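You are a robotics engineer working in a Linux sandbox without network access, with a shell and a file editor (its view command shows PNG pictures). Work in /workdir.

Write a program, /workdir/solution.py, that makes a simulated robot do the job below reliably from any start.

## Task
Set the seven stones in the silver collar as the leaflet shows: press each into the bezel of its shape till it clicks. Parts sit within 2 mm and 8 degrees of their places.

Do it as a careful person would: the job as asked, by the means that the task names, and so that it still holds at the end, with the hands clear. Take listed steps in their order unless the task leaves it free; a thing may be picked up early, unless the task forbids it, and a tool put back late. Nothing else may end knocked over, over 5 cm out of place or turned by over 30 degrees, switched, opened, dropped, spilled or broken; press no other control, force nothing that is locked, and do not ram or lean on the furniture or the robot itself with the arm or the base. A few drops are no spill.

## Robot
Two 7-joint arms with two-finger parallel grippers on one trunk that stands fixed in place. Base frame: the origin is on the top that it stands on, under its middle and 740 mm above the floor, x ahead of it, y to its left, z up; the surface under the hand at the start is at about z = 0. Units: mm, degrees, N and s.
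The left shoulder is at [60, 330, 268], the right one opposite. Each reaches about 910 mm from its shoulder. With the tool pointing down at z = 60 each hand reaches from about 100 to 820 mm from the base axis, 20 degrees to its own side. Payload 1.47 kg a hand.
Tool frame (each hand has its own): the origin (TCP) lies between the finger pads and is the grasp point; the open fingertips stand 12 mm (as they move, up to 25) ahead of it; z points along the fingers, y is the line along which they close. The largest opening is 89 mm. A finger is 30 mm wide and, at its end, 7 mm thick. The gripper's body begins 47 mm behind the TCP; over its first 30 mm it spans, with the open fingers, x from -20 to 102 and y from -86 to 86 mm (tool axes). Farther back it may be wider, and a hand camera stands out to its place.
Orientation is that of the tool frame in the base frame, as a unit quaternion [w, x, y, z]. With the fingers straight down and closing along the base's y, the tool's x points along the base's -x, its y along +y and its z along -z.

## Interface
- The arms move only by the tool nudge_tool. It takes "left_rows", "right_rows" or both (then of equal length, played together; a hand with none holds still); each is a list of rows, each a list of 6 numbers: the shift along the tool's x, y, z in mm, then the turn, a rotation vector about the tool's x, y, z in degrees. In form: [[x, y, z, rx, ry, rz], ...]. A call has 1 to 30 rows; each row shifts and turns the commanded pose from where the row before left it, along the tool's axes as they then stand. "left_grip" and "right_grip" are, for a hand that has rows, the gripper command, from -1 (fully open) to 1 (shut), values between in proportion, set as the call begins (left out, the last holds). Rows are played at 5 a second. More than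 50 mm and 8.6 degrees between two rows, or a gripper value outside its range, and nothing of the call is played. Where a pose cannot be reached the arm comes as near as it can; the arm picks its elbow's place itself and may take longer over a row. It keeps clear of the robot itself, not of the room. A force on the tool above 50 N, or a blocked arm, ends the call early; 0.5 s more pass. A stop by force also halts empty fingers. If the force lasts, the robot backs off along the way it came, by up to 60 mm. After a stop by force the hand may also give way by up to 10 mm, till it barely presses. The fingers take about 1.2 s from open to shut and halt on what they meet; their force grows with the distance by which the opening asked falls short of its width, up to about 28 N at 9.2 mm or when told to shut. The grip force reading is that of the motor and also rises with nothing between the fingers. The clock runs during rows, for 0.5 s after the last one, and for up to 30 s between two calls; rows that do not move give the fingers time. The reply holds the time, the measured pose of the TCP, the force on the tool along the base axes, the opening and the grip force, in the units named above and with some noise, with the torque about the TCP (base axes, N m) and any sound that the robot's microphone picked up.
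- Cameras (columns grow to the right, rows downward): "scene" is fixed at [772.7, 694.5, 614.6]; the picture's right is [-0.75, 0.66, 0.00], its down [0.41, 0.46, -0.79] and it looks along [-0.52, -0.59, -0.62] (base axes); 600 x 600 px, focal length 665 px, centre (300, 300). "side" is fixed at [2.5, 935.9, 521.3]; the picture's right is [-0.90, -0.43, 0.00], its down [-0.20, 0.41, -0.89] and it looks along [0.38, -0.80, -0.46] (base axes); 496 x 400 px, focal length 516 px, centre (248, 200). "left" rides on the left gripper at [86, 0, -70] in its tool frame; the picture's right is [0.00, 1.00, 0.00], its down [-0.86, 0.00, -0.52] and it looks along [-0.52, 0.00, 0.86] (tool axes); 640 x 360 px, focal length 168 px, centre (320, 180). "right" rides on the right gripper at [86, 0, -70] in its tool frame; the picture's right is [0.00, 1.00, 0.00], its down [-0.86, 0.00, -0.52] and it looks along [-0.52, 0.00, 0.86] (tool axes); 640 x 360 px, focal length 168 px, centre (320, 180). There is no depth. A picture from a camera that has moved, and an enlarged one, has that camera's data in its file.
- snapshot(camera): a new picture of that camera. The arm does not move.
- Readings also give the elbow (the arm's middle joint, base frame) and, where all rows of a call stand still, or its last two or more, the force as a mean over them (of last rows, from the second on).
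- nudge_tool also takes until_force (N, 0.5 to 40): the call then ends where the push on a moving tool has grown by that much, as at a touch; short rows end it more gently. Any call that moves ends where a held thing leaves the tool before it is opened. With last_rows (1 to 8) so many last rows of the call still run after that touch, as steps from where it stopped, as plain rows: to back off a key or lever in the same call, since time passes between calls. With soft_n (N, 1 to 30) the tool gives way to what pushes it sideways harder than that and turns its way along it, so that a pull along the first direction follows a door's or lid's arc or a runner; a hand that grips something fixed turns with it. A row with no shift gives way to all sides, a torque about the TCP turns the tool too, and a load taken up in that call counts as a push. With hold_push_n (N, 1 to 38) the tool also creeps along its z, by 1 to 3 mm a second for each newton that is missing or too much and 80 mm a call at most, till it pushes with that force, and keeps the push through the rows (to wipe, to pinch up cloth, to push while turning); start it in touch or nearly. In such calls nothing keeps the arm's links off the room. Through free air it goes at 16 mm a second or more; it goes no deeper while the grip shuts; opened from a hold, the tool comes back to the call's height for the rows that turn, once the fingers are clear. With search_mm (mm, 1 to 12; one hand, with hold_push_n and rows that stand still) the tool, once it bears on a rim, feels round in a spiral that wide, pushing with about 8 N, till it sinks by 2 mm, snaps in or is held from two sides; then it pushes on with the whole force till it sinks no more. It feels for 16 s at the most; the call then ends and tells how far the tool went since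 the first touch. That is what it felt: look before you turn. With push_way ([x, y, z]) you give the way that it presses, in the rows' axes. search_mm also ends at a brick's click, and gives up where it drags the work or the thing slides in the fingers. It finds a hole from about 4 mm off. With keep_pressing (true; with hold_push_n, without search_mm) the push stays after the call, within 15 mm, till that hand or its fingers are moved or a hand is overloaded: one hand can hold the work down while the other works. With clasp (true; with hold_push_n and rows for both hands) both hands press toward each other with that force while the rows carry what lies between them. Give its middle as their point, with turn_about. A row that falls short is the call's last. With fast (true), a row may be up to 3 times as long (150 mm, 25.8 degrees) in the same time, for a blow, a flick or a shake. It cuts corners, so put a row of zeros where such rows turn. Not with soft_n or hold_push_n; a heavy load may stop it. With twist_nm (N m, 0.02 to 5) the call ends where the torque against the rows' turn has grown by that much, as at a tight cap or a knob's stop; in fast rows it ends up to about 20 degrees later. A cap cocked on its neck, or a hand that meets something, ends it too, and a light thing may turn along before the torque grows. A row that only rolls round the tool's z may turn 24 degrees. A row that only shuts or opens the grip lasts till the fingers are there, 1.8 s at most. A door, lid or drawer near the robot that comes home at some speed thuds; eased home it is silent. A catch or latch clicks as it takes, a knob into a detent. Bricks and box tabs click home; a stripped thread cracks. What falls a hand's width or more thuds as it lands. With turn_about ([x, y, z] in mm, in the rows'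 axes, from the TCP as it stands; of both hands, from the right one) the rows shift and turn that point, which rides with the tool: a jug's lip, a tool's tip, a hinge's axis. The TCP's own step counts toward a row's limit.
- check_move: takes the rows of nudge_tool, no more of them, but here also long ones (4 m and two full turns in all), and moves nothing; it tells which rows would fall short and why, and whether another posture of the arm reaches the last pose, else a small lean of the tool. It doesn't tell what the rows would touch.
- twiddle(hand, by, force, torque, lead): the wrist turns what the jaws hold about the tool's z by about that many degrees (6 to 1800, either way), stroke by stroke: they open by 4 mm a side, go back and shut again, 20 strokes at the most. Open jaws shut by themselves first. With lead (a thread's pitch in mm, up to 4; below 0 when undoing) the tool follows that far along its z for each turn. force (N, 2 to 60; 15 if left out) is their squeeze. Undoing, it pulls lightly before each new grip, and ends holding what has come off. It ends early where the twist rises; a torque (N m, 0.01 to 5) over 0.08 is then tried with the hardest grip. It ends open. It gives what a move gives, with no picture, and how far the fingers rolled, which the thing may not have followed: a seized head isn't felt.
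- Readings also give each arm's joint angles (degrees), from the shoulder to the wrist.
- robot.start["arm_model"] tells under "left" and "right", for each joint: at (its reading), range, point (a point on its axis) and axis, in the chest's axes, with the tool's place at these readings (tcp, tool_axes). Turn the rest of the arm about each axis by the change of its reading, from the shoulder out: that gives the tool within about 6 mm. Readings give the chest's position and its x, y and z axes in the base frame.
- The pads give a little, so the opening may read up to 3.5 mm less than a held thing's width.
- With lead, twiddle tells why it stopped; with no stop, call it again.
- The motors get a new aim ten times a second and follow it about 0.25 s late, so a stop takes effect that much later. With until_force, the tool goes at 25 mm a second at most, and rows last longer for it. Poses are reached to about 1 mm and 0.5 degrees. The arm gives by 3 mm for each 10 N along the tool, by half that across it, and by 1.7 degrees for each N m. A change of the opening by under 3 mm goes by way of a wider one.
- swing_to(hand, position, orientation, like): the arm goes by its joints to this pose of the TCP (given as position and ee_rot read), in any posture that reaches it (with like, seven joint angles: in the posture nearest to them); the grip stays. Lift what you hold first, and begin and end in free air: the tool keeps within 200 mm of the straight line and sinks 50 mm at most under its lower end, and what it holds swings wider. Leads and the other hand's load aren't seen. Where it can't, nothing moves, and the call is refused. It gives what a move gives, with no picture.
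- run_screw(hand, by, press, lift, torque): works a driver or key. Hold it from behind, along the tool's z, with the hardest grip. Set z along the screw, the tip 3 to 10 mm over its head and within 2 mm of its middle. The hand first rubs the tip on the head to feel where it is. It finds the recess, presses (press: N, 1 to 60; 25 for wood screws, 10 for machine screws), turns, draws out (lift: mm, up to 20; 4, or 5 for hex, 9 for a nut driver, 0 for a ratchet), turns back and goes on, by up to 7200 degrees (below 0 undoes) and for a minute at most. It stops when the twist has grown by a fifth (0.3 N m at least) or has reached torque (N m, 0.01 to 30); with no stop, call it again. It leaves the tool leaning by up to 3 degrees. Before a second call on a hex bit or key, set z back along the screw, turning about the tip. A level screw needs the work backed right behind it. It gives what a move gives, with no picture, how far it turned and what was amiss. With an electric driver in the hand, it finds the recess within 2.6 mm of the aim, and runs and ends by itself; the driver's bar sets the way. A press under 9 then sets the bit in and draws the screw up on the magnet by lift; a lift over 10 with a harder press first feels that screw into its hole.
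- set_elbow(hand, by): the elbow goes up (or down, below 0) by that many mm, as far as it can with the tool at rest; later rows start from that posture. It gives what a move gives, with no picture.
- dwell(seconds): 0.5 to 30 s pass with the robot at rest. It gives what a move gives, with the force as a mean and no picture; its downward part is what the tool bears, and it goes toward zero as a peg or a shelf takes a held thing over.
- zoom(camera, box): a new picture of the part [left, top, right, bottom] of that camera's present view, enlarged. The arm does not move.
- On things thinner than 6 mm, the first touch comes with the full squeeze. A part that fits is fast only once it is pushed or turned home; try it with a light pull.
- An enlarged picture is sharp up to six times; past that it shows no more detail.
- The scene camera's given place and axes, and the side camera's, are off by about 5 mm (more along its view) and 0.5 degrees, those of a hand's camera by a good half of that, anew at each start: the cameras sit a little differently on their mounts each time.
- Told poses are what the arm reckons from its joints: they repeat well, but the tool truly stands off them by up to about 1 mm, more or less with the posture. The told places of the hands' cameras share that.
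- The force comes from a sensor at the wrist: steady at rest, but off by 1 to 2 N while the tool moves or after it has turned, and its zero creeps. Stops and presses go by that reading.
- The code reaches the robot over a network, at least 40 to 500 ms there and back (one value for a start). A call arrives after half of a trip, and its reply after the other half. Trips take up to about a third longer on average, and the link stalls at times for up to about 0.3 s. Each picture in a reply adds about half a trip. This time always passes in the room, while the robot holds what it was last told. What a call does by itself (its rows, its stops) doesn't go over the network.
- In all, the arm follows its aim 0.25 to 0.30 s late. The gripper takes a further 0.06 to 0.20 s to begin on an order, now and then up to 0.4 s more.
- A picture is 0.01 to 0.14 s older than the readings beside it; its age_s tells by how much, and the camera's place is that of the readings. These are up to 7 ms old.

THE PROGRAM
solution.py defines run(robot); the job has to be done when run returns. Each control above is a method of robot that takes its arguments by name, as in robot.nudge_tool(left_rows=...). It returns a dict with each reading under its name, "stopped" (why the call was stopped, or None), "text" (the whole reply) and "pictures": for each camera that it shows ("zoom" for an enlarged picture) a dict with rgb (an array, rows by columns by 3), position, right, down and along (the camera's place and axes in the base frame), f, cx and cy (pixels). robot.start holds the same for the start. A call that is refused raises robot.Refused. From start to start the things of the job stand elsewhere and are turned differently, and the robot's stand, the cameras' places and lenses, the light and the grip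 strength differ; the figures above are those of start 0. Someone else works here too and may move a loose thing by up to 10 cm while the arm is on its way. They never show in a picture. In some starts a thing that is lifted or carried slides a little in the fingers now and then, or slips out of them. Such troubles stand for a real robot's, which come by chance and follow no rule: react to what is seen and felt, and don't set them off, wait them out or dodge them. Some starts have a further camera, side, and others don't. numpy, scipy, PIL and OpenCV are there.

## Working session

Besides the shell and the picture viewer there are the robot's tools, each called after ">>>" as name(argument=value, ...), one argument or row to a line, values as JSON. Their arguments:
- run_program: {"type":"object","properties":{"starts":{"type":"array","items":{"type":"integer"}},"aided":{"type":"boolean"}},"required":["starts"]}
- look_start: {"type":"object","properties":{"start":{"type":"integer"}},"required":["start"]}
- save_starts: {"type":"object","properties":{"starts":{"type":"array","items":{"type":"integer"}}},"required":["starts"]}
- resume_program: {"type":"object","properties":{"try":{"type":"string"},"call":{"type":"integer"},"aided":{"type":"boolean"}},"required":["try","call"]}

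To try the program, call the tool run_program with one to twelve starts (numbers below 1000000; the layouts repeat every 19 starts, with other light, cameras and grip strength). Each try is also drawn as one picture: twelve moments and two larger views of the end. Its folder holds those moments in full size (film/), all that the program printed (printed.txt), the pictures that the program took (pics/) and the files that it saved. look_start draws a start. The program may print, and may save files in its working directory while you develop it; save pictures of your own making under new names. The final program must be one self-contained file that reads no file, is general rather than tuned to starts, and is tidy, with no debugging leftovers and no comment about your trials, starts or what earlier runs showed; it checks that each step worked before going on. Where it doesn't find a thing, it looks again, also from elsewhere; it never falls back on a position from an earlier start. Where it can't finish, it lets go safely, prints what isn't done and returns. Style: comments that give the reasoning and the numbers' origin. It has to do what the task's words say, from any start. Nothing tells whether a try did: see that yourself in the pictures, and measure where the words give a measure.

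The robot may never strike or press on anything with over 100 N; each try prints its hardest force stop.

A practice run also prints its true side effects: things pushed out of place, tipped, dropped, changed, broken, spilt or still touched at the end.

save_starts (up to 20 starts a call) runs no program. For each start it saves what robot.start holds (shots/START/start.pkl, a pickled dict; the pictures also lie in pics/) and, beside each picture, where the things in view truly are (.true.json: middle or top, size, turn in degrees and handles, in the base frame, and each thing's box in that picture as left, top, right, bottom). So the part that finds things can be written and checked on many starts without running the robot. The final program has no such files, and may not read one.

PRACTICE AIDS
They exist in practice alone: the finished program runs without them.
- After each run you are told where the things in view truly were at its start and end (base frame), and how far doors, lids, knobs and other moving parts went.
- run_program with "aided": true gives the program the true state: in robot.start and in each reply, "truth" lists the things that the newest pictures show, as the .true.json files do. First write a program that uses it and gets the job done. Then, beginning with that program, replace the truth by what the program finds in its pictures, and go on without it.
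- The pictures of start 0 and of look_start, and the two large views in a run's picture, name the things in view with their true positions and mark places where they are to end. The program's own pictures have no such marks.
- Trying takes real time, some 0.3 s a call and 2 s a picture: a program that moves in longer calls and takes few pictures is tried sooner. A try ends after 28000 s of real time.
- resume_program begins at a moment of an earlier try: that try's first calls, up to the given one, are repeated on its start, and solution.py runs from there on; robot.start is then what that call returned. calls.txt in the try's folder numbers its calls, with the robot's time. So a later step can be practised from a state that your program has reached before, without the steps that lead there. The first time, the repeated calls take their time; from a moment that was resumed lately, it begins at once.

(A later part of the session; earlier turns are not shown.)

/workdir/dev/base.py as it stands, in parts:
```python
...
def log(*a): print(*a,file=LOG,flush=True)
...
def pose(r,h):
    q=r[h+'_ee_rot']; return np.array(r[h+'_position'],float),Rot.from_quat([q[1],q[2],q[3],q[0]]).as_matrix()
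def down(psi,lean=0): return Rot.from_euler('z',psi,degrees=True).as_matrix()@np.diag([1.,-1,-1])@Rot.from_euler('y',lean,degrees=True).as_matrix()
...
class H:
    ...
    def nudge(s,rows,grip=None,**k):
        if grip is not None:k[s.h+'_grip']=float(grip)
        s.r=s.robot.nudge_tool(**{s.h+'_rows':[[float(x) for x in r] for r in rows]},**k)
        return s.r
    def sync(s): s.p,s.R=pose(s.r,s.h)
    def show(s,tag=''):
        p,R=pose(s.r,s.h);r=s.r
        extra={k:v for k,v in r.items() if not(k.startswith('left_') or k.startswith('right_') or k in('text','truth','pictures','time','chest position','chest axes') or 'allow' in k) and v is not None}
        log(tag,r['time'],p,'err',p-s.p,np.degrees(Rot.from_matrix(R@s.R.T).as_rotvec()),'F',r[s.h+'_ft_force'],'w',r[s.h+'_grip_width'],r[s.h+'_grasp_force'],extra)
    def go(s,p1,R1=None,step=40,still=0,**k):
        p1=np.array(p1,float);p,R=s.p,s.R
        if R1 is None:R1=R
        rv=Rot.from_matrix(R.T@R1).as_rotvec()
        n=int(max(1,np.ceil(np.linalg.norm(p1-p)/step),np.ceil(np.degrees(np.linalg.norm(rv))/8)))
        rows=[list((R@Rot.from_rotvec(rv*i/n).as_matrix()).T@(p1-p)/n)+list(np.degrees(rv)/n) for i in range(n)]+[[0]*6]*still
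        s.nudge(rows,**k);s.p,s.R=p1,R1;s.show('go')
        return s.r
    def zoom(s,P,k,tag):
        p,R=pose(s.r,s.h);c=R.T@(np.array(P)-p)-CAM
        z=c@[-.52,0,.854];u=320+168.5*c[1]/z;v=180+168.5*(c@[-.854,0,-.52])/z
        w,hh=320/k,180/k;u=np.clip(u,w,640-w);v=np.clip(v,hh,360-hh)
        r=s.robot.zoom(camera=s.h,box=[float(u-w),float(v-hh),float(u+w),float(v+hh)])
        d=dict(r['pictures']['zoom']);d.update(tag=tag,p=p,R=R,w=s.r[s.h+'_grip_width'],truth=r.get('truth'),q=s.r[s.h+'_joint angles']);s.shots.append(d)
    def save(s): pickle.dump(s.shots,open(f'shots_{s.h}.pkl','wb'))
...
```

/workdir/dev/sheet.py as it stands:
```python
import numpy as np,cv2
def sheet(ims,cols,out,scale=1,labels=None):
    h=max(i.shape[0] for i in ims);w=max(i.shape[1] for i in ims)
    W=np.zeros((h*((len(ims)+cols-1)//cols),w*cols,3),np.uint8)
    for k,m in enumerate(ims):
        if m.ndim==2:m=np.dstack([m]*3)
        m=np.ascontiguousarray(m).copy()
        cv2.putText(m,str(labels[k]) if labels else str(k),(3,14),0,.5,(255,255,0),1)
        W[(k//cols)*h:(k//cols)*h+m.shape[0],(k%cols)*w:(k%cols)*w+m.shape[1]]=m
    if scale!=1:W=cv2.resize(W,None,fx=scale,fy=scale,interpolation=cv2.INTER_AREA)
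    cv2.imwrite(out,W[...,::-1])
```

View /workdir/dev/a.png

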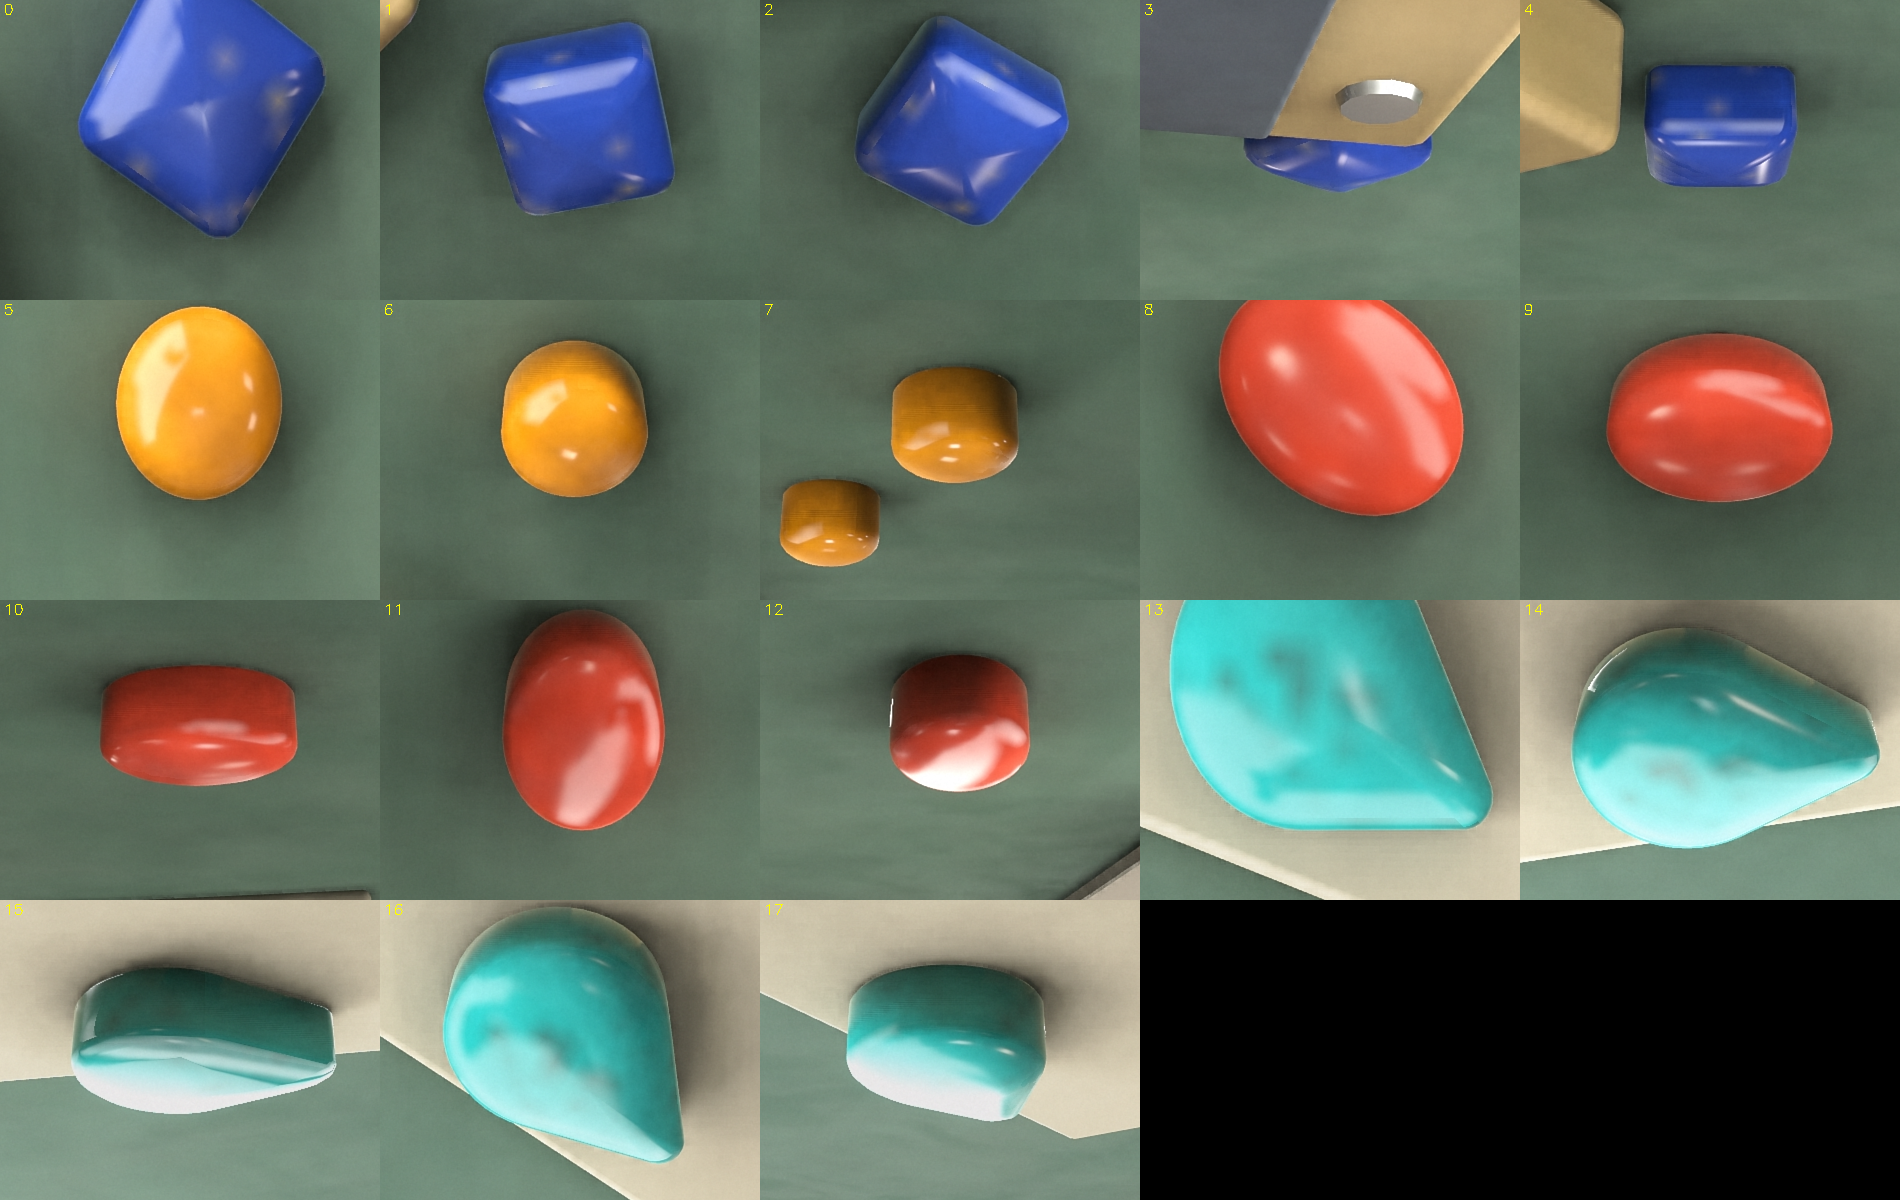

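View /workdir/dev/b.png

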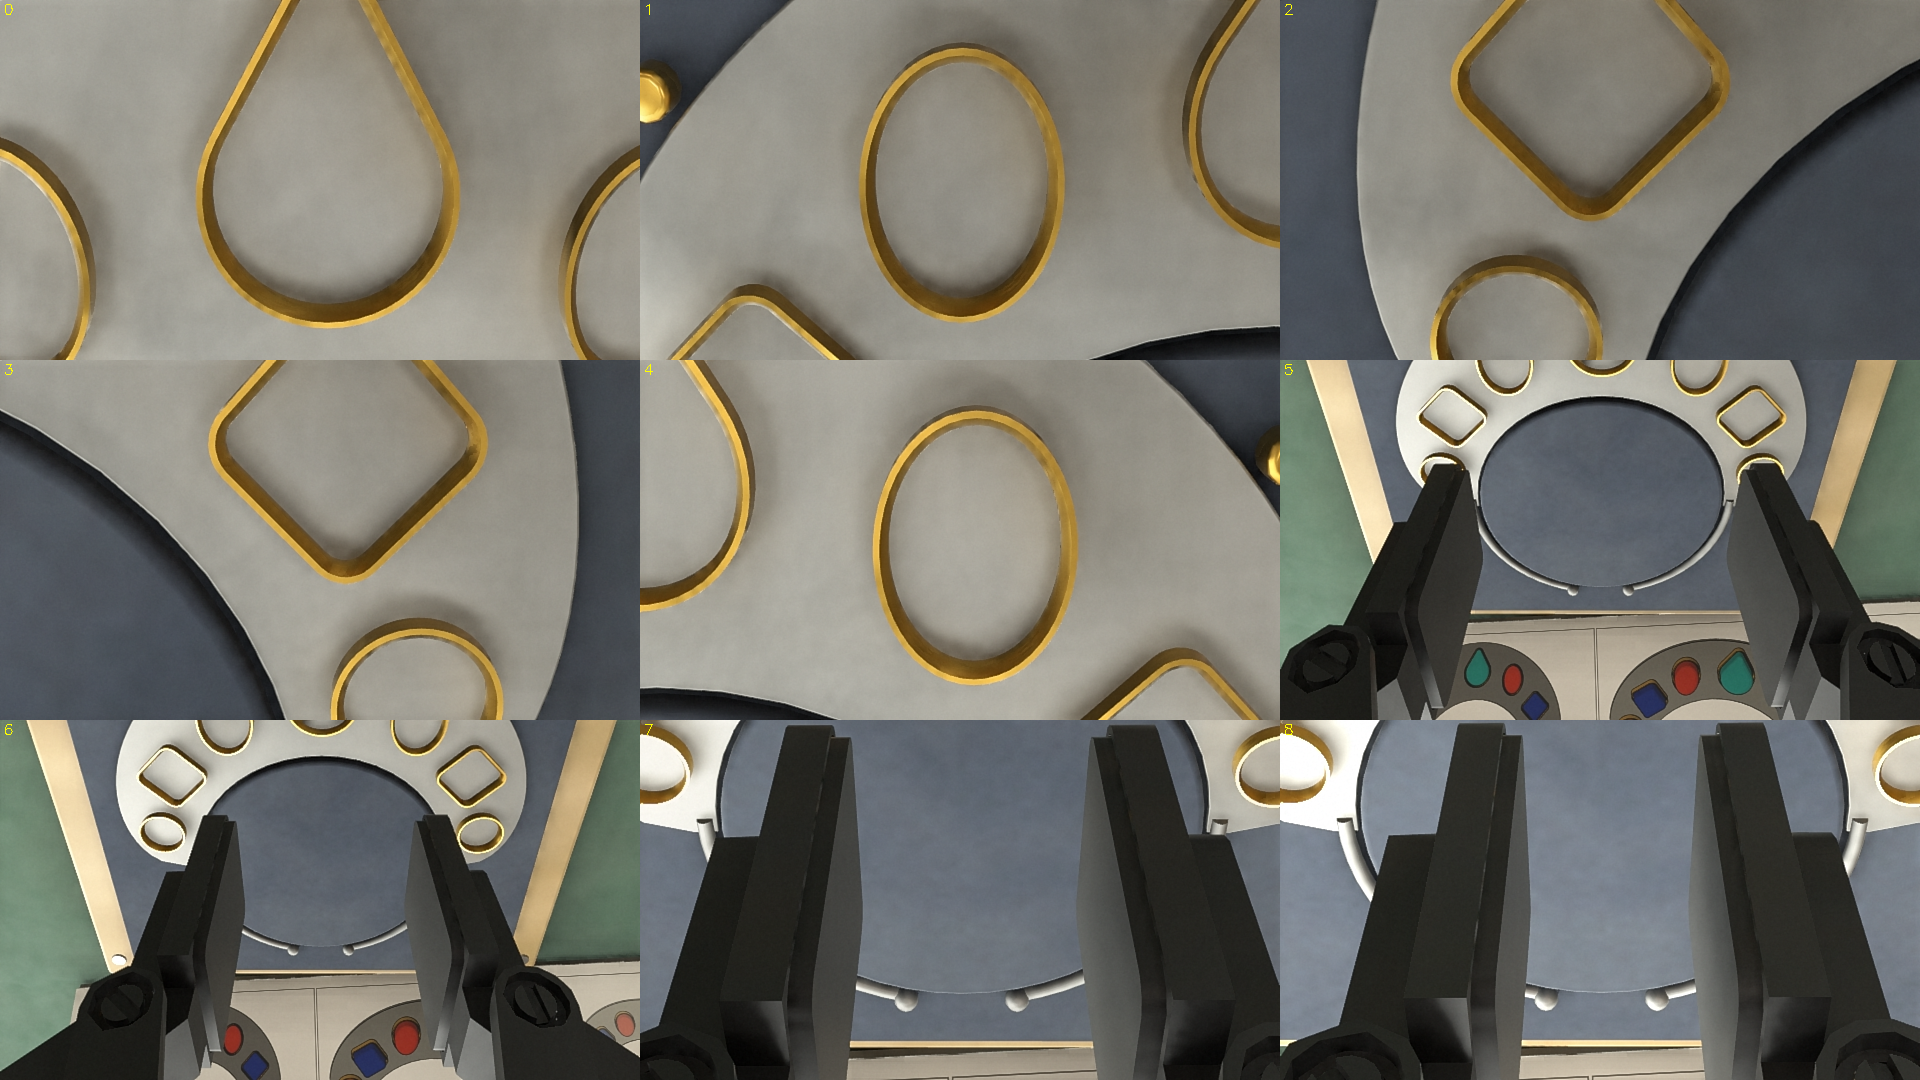

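```bash
cd /workdir/dev; cat > geo0.py <<'E'
import pickle,numpy as np,cv2
from sheet import *
L=pickle.load(open('../runs/003_start0/shots_left.pkl','rb'))
def proj(s,P):
    d=P-s['position'];z=d@s['along']
    return np.stack([s['cx']+s['f']*(d@s['right'])/z,s['cy']+s['f']*(d@s['down'])/z],-1)
C=[s for s in L if s['tag']=='collar']
xs=np.arange(220,520,.33);ys=np.arange(20,320,.33)
X,Y=np.meshgrid(xs,ys,indexing='ij')
ims=[]
for s,z in ((C[0],28),(C[8],20)):
    uv=proj(s,np.stack([X,Y,X*0+z],-1)).astype(np.float32)-.5
    m=cv2.remap(s['rgb'],uv[...,0],uv[...,1],cv2.INTER_LINEAR)
    for k in range(0,300,20):
        cv2.line(m,(int(k/.33),0),(int(k/.33),999),(255,255,255),1);cv2.line(m,(0,int(k/.33)),(999,int(k/.33)),(255,255,255),1)
        cv2.putText(m,str(20+k),(int(k/.33),30),0,.4,(255,0,0));cv2.putText(m,str(220+k),(0,int(k/.33)),0,.4,(255,0,0))
    ims.append(m)
sheet(ims,2,'a.png')
E
python3 geo0.py
```

```text
(no output)
```

View /workdir/dev/a.png

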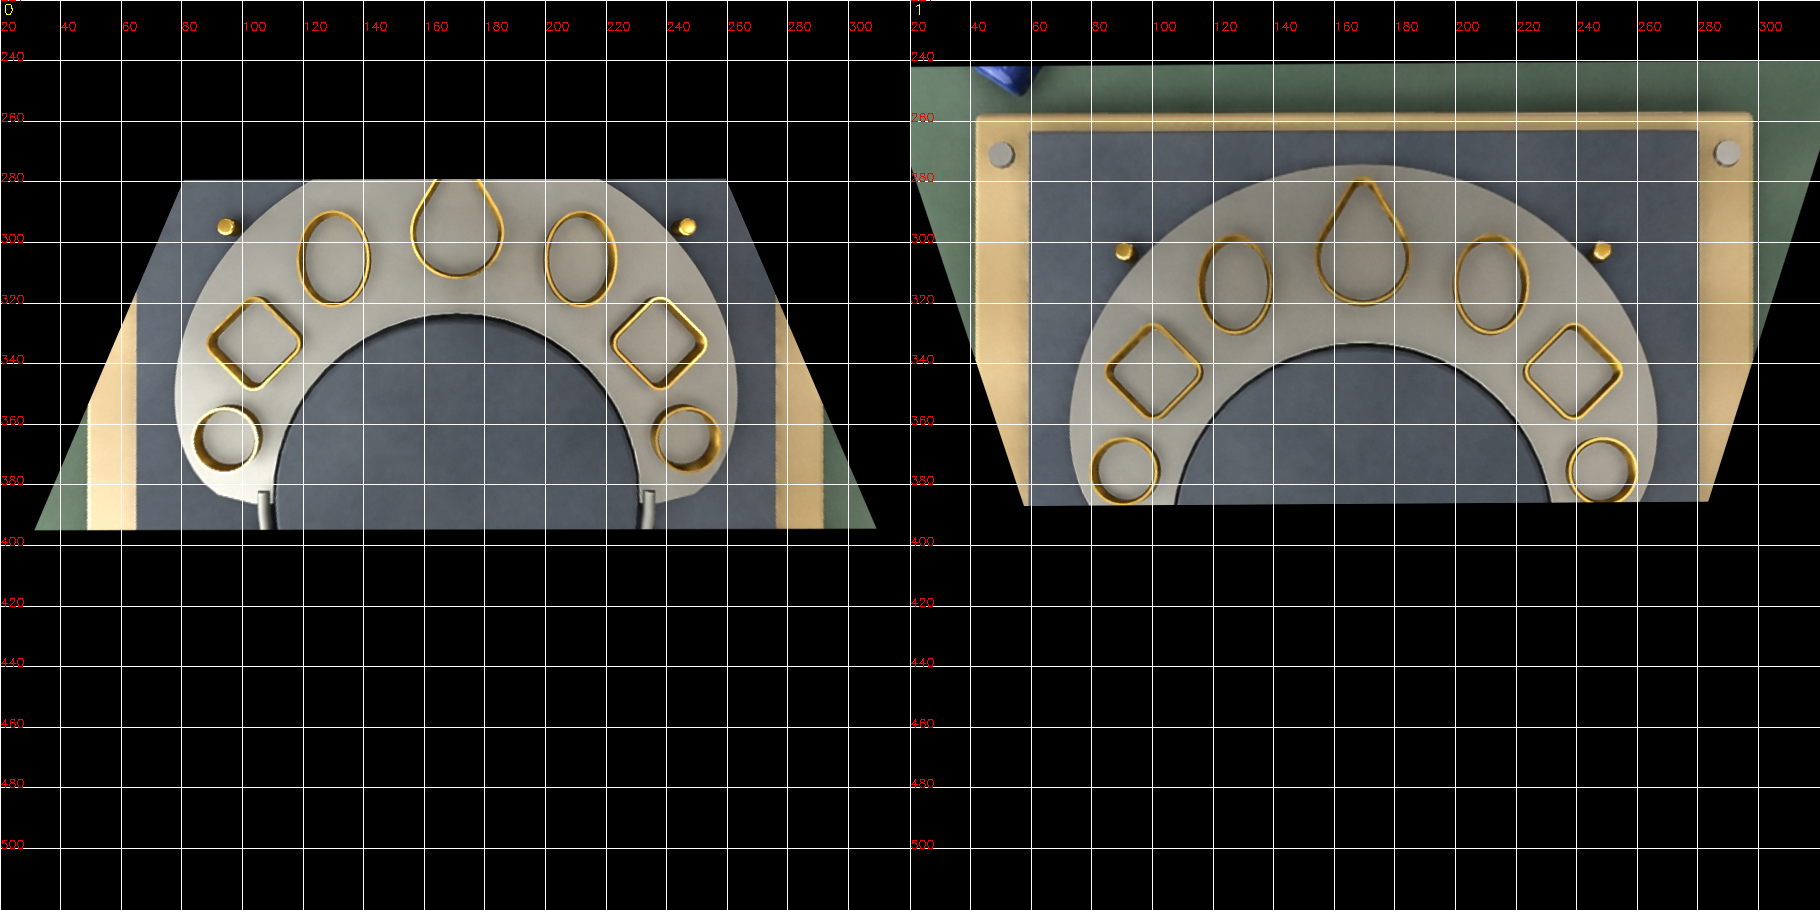

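```bash
cd /workdir/dev; cat > geo1.py <<'E'
import pickle,numpy as np,cv2
from sheet import *
from scipy.optimize import least_squares
from scipy.spatial.transform import Rotation as Rot
from scipy.ndimage import map_coordinates
np.set_printoptions(precision=2,suppress=True,linewidth=160)
L=pickle.load(open('../runs/003_start0/shots_left.pkl','rb'))
def cam(s,he,dv=np.zeros(6)):
    A=np.stack([s['right'],s['down'],s['along']],1)
    return s['position']+A@he[:3]+dv[:3],Rot.from_rotvec(np.radians(dv[3:])).as_matrix()@A@Rot.from_rotvec(np.radians(he[3:6])).as_matrix(),s['f']*(1+he[6]/100),np.array([s['cx'],s['cy']])-.5
def proj(c,P):
    d=(P-c[0])@c[1];return c[3]+c[2]*d[...,:2]/d[...,2:]
a=np.radians(np.arange(0,360,5)+2.5);U=np.stack([np.cos(a),np.sin(a)],1)
def outline(kind,q):
    if kind=='r':return U*q[0]
    if kind=='o':
        w=U*q[:2]**2;return w/np.sqrt((U*w).sum(1))[:,None]+U*q[2]
    if kind=='s':
        c=np.sqrt(.5);return (np.sign(U)*(q[0]-q[1])+U*q[1])@np.array([[c,c],[-c,c]])
    if kind=='t':
        t=np.arccos((q[0]-q[1])/q[2]);b=np.linspace(-t,t,20);d=np.linspace(t,2*np.pi-t,52)
        return np.vstack([np.stack([-q[2]-q[1]*np.cos(b),q[1]*np.sin(b)],1),np.stack([-q[0]*np.cos(d),q[0]*np.sin(d)],1)])
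def sil(c,V,step=4):
    uv=proj(c,V);h=cv2.convexHull(uv.astype(np.float32),returnPoints=False)[:,0];g=np.roll(h,-1)
    l=np.linalg.norm(uv[g]-uv[h],axis=1);cum=np.r_[0,np.cumsum(l)];t=np.arange(0,cum[-1],step);k=np.searchsorted(cum,t,'right')-1;w=(t-cum[k])/l[k]
    d=(uv[g]-uv[h])[k]/l[k,None];n=np.stack([d[:,1],-d[:,0]],1)
    return h[k],g[k],w[:,None],n
if __name__=='__main__':
    C=[s for s in L if s['tag'] in('collar','bezel')]
    def model(m):
        out=[]
        for kind,q,c in [('t',m[5:8],(0,0))]+[(k,q,(c[0],sg*c[1])) for k,q,c in (('o',np.r_[m[8:10],1.3],m[13:15]),('s',m[10:12],m[15:17]),('r',m[12:13],m[17:19])) for sg in(1,-1)]:
            o=outline(kind,q)+c;V=np.vstack([np.c_[o,np.zeros(len(o))],np.c_[o,-m[4]*np.ones(len(o))]])
            out.append(Rot.from_euler('z',m[3],degrees=True).apply(V)+m[:3])
        return np.array(out)
    x=np.r_[[301,170,27,0,4, 15,3.5,22, 15,10.5, 12,3,10.5, 9,42,37.5,68,70,77],np.zeros(7),np.zeros(6*len(C))]
    def gold(s):
        m=s['rgb'].astype(float)+4;return (m[...,0]-m[...,2])/(m[...,0]+m[...,2])
    for rad in (5,3,2,1,.8,.8):
        obs=[];M=model(x)
        for i,s in enumerate(C):
            c=cam(s,x[19:26],x[26+6*i:32+6*i]);G=np.clip(gold(s),0,.5);o=[]
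            for b in range(7):
                h,g,w,n=sil(c,M[b],6);P=M[b][h]*(1-w)+M[b][g]*w;uv=proj(c,P);sc=c[2]/((P[0]-c[0])@c[1][:,2])
                t=np.arange(-rad*sc,rad*sc,.25);q=uv[:,None]+t[None,:,None]*n[:,None]
                pr=map_coordinates(G,[q[...,1],q[...,0]],order=1,cval=np.nan)
                ins=pr>.27;ok=np.isfinite(pr).all(1)&ins.any(1)&~ins[:,-1];k=len(t)-1-np.argmax(ins[:,::-1],1)
                o.append([v[ok] for v in (h+b*144,g+b*144,w,n/sc,uv+(t[k]+.125)[:,None]*n)])
            obs.append([np.concatenate(v) for v in zip(*o)])
        def res(x):
            M=model(x).reshape(-1,3);r=[]
            for i,(s,(h,g,w,n,t)) in enumerate(zip(C,obs)):
                r.append(((proj(cam(s,x[19:26],x[26+6*i:32+6*i]),M[h]*(1-w)+M[g]*w)-t)*n).sum(1)/.2)
            return np.concatenate(r+[x[19:26]/[3,3,3,.3,.3,.3,1]*.5,(x[26:].reshape(-1,6)/[.4,.4,.4,.05,.05,.05]).ravel()])
        f=least_squares(res,x,loss='soft_l1',max_nfev=12);x=f.x;print(rad,np.median(abs(f.fun))*.2,len(f.fun))
    print(x[:5],x[5:13],x[13:19]);print('he',x[19:26]);print(x[26:].reshape(-1,6));np.save('he0.npy',x[19:26])
E
time python3 geo1.py
```

```text
5 0.21285651100434788 3213
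3 0.08867330195021508 3484
2 0.07953240772760996 3597
1 0.08577540185464015 3618
0.8 0.08069943559798845 3576
0.8 0.08208894832107277 3569
[301.48 169.8   27.35  -0.05   3.38] [15.39  4.95 20.35 14.54 10.6  12.3   5.03 10.75] [ 8.83 40.88 36.69 66.94 68.53 76.24]
he [-1.5   3.8   2.72 -0.01  0.16  0.11  0.34]
[[-0.05  0.16 -0.28 -0.05 -0.07  0.03]
 [-0.3   0.62  0.1  -0.24 -0.03 -0.04]
 [-0.22  0.3   0.34 -0.17  0.   -0.01]
 [ 0.27  0.18  0.25 -0.13  0.04  0.04]
 [ 0.03  0.07 -0.08 -0.04 -0.   -0.01]
 [-0.23 -0.21  0.06 -0.02 -0.1   0.03]
 [-0.15 -0.02  0.19 -0.1   0.   -0.02]
 [ 0.    0.26  0.1  -0.1  -0.03  0.01]
 [ 0.15 -0.21  0.08 -0.02  0.02 -0.  ]
 [ 0.15 -0.16 -0.13 -0.01  0.03  0.01]
 [ 0.27  0.02  0.58 -0.07  0.1   0.06]
 [ 0.19 -0.12 -0.3   0.    0.01  0.  ]
 [-0.26 -0.13 -0.06 -0.03 -0.   -0.09]
 [ 0.18  0.08 -0.41 -0.   -0.02  0.01]
 [ 0.18 -0.31 -0.49 -0.   -0.02 -0.06]
 [-0.27 -0.34  0.02  0.02 -0.01  0.  ]]
real	0m6.290s
user	0m10.185s
sys	0m0.139s
```

```bash
cd /workdir/dev; cat >> geo1.py <<'E'
    ims=[];M=model(x)
    for i,s in enumerate(C):
        m=s['rgb'].copy();c=cam(s,x[19:26],x[26+6*i:32+6*i])
        for b in range(7):
            cv2.polylines(m,[(cv2.convexHull(proj(c,M[b]).astype(np.float32))*16).astype(np.int32)],True,(255,0,255),1,cv2.LINE_AA,4)
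        ims.append(m)
    sheet([ims[i] for i in (1,3,9,11,12,14)],3,'a.png')
E
python3 geo1.py >/dev/null
cat > geo2.py <<'E'
from geo1 import *
R=pickle.load(open('../runs/003_start0/shots_right.pkl','rb'))
he=np.load('he0.npy')
def mask(s):
    m=cv2.GaussianBlur(s['rgb'],(0,0),.7).astype(float)+4;r,g,b=np.log(m).transpose(2,0,1)
    k={'square':b-g>.25,'round':r-b>.7,'oval':r-g>.35,'tear':(g-r>.3)&(b-r>.25)}[s['tag']]
    n,l,st,c=cv2.connectedComponentsWithStats(cv2.morphologyEx(k.astype(np.uint8),cv2.MORPH_OPEN,np.ones((2,2))));i=1+np.argmax(st[1:,4])
    return cv2.convexHull(np.argwhere(l==i)[:,::-1].astype(np.float32))[:,0]
ims=[]
for tag,kind,q0,p0 in (('square','s',[10.5,3],[223,44,0,13]),('round','r',[9],[186,151,0,0]),('oval','o',[14,10],[454,466,0,103]),('tear','t',[13.5,3,20.5],[458.4,-119.3,5,239])):
    S=[s for s in L+R if s['tag']==tag]
    if tag=='square':del S[3]
    Hs=[mask(s) for s in S]
    sup=[(h@U.T).max(0)+.35 for h in Hs];ok=[(h[(h@U.T).argmax(0)][:,1]>1) for h in Hs]
    nq=len(q0)
    def model(x):
        o=outline(kind,np.r_[x[10:10+nq],0]);c0=np.array([-3.,0]) if kind=='t' else 0
        V=np.vstack([np.c_[c0+(o-c0)*sc,np.full(len(o),z)] for sc,z in ((1,0),(1,x[4]),(.9,x[5]),(.7,x[6]),(.4,x[7]),(0,x[8]))])
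        return Rot.from_euler('z',x[3],degrees=True).apply(V)+x[:3]
    def cams(x): return [cam(s,he if tag!='tear' else np.r_[x[13:16],0,0,0,0],np.r_[x[16+3*i:19+3*i],0,0,0]) for i,s in enumerate(S)]
    x0=np.r_[p0,9,10.5,11.6,12.3,12.6,0,q0,np.zeros(3-nq),np.zeros(3+3*len(S))]
    def res(x):
        V=model(x)
        return np.concatenate([((proj(c,V)@U.T).max(0)-h)[o] for c,h,o in zip(cams(x),sup,ok)]+[x[16:]/.4,(x-x0)[:16]/3])
    f=least_squares(res,x0,loss='cauchy');print(tag,f.x[:4],f.x[4:9],f.x[10:16],np.median(abs(f.fun)),f.x[16:].std())
    for s,c in list(zip(S,cams(f.x)))[-4:]:
        m=s['rgb'].copy();cv2.polylines(m,[(cv2.convexHull(proj(c,model(f.x)).astype(np.float32))*16).astype(np.int32)],True,(255,0,255),1,cv2.LINE_AA,4);ims.append(m[30:330,140:500])
sheet(ims,4,'b.png')
E
python3 geo2.py
```

```text
square [223.28  43.51   0.22  12.68] [ 8.42 10.06 11.43 12.3  12.6 ] [10.24  3.01  0.   -0.   -0.   -0.  ] 0.3864663886583912 0.5386116825823739
round [186.76 150.76   0.5   -0.26] [ 8.78 10.08 11.43 12.35 12.6 ] [ 8.77 -0.    0.   -0.   -0.    0.  ] 0.3050501791600615 0.9405701405036833
oval [455.21 465.81  -0.18 103.02] [ 8.92 10.17 11.07 12.37 12.6 ] [13.77  9.88  0.    0.    0.   -0.  ] 0.3086460023687323 0.6178077990628551
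tear [ 459.04 -119.44    5.89  239.81] [ 6.83  8.3  10.22 11.64 12.6 ] [13.86  3.14 21.05 -2.16 -0.22  1.59] 0.8023251545913723 0.984552977041197/workdir/dev/geo1.py:21: RuntimeWarning: invalid value encountered in arccos
  t=np.arccos((q[0]-q[1])/q[2]);b=np.linspace(-t,t,20);d=np.linspace(t,2*np.pi-t,52)
```

View /workdir/dev/a.png

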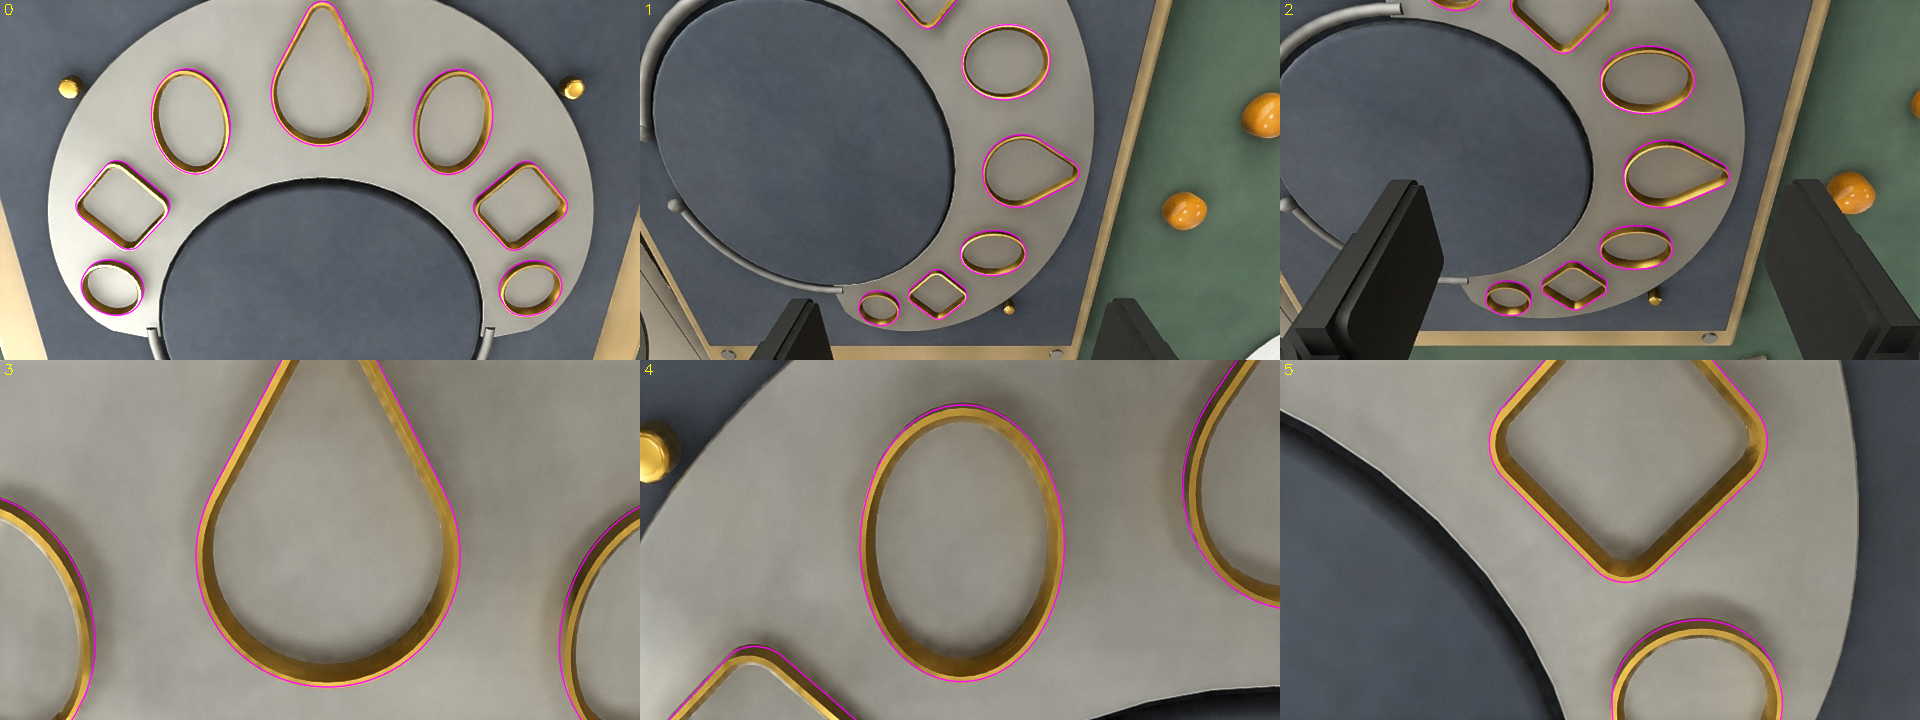

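View /workdir/dev/b.png

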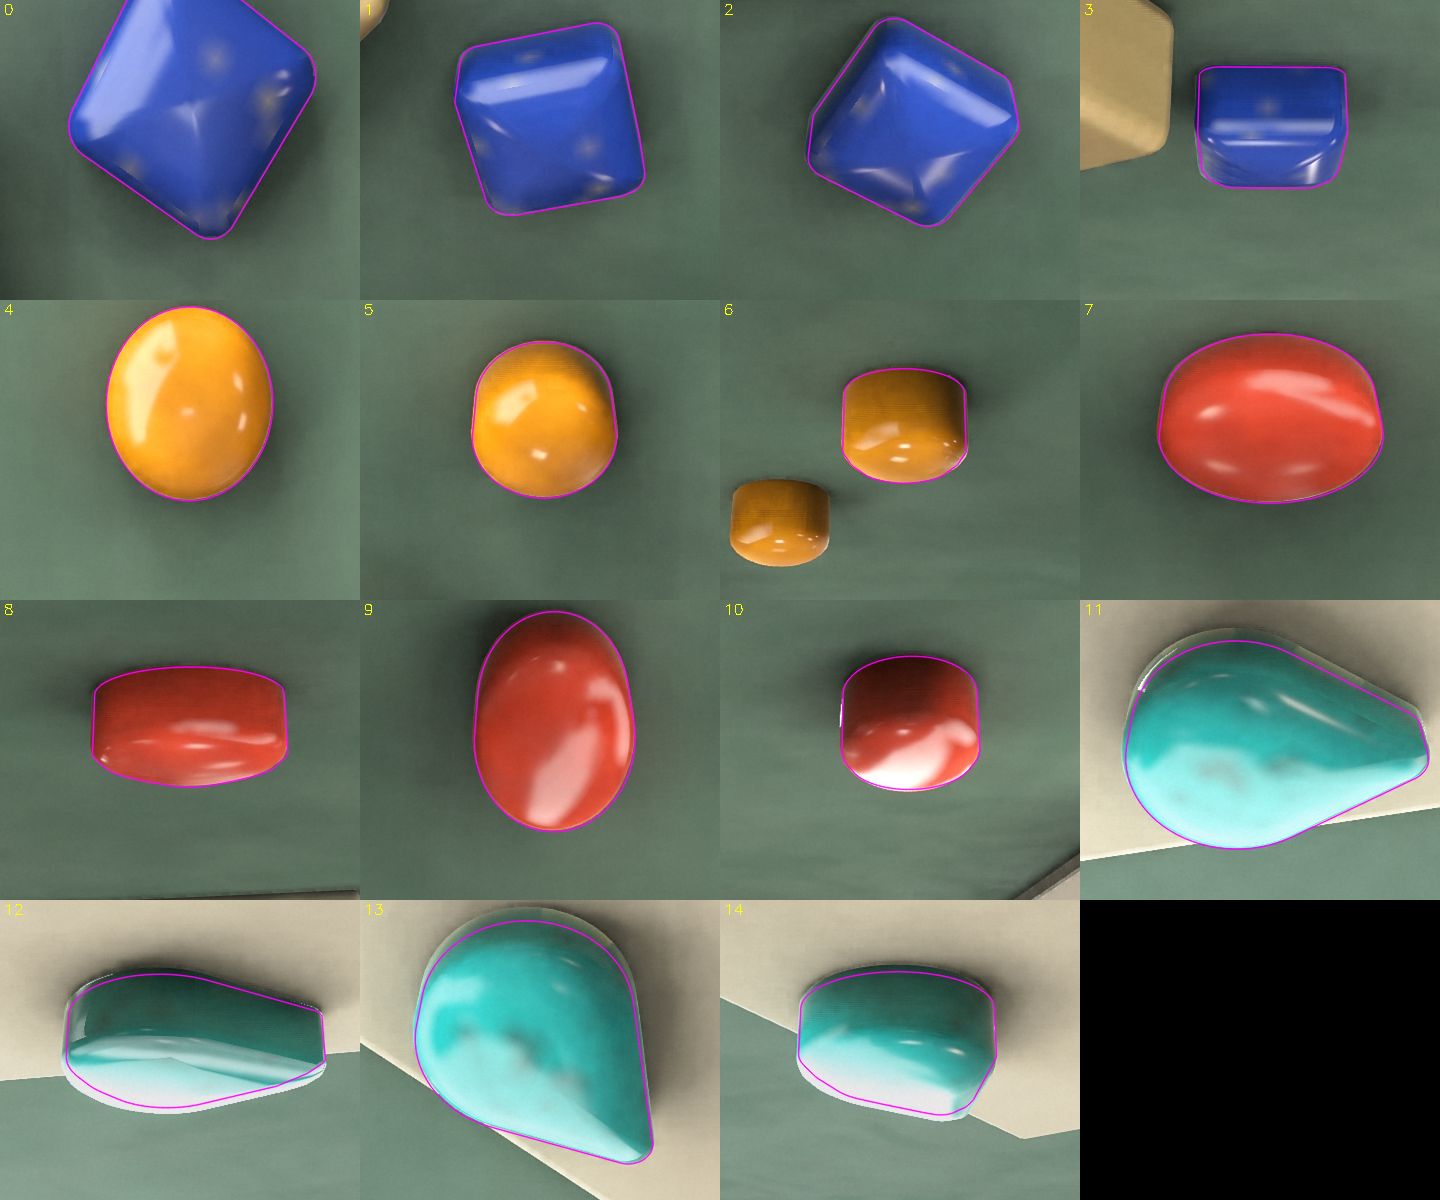

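```bash
cd /workdir; cat dev/base.py > solution.py; cat >> solution.py <<'E'
def run(robot):
    L=H(robot,'left')
    def exact(h,p,R):
        p=np.array(p,float);h.go(p,R,still=1)
        for _ in range(2):
            q,Q=pose(h.r,h.h);h.go(h.p+p-q,R,still=1)
    def pick(P,psi,w,tip):
        L.go([P[0],P[1],90],down(psi),grip=g(w+14));exact(L,[P[0],P[1],25+tip],down(psi));L.zoom(L.p+L.R@[0,0,25],5,'pre')
        L.nudge([[0]*6],grip=1);L.show('shut');L.go(L.p+[0,0,45]);L.zoom(L.p+L.R@[0,0,25],5,'held')
    def place(P,psi,w,tip,mode):
        L.go([P[0],P[1],75],down(psi));exact(L,[P[0],P[1],27.5+25+tip+2],down(psi));L.zoom(L.p+L.R@[0,0,25],5,'over')
        if mode=='steps':
            for i in range(13):
                L.go(L.p+[0,0,-1],still=1)
                if abs(L.r['left_ft_force'][2])>22:break
        elif mode=='search':
            L.nudge([[0]*6]*5,hold_push_n=20,search_mm=3);L.show('search');L.sync()
        else:
            L.nudge([[0]*6]*8,hold_push_n=20);L.show('push');L.sync()
        L.zoom(L.p+L.R@[0,0,25],5,'in')
        L.go(L.p+[0,0,9],step=1,until_force=5 if abs(L.r['left_ft_force'][2])<3 else 30);L.sync()
        L.nudge([[0]*6],grip=g(w+6));L.show('open');L.go(L.p+[0,0,30]);L.zoom([P[0],P[1],30],5,'after');log()
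    pick([209.3,198],330,18,5);place([370,246.2],376,18,5,'steps')
    pick([223.3,43.6],328,21,5);place([338.2,103],315,21,5,'push')
    L.go([400,400,100],down(373));pick([454.4,465.8],463,20,5);L.go([380,300,80],down(400));place([310.3+1.2,210.8+.8],360,20,5,'steps')
    pick([186.4,151],300,18,5);place([370+1.5,93.7+1],344,18,5,'search')
    L.go([380,170,130],down(270));L.zoom([330,170,25],2.5,'end')
    L.save()
E
```

```text
(no output)
```

>>> run_program(
  starts=[0],
  aided=true,
)

```text
start 0: the program ran to its end; ended at 155 s after 104 calls; force stops 0; side effects: none; picture: runs/004_start0/film.png
truly, at the start (base frame, mm): teardrop stone middle [461.0, -115.0, 11.0], turned 149.0 degrees; oval stone middle [454.0, 466.0, 6.0], turned -167.0 degrees; oval stone middle [369.0, -165.0, 10.0], turned 110.0 degrees; square stone middle [169.0, 432.0, 9.0], turned 1.0 degrees; square stone middle [223.0, 44.0, 6.0], turned -77.0 degrees; round stone middle [209.0, 198.0, 6.0], turned -171.0 degrees; round stone middle [186.0, 151.0, 6.0], turned 50.0 degrees; beige stone mat middle [412.0, -99.0, 3.0], turned -111.0 degrees; silver collar middle [363.0, 170.0, 25.0], turned -90.0 degrees; leaflet middle [597.0, 224.0, 133.0], turned -86.0 degrees; beige stone mat middle [254.0, 431.0, 3.0], turned -66.0 degrees
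truly, at the end (base frame, mm): teardrop stone middle [461.0, -115.0, 11.0], turned 149.0 degrees; oval stone middle [310.0, 211.0, 32.0], turned 91.0 degrees; oval stone middle [369.0, -165.0, 10.0], turned 110.0 degrees; square stone middle [169.0, 432.0, 9.0], turned 1.0 degrees; square stone middle [289.0, 70.0, 28.0], turned -18.0 degrees; round stone middle [369.0, 247.0, 32.0], turned -127.0 degrees; round stone middle [371.0, 94.0, 32.0], turned 92.0 degrees; silver collar middle [363.0, 170.0, 25.0], turned -89.0 degrees; leaflet middle [597.0, 224.0, 133.0], turned -86.0 degrees; beige stone mat middle [412.0, -99.0, 3.0], turned -111.0 degrees; beige stone mat middle [254.0, 431.0, 3.0], turned -66.0 degrees
```

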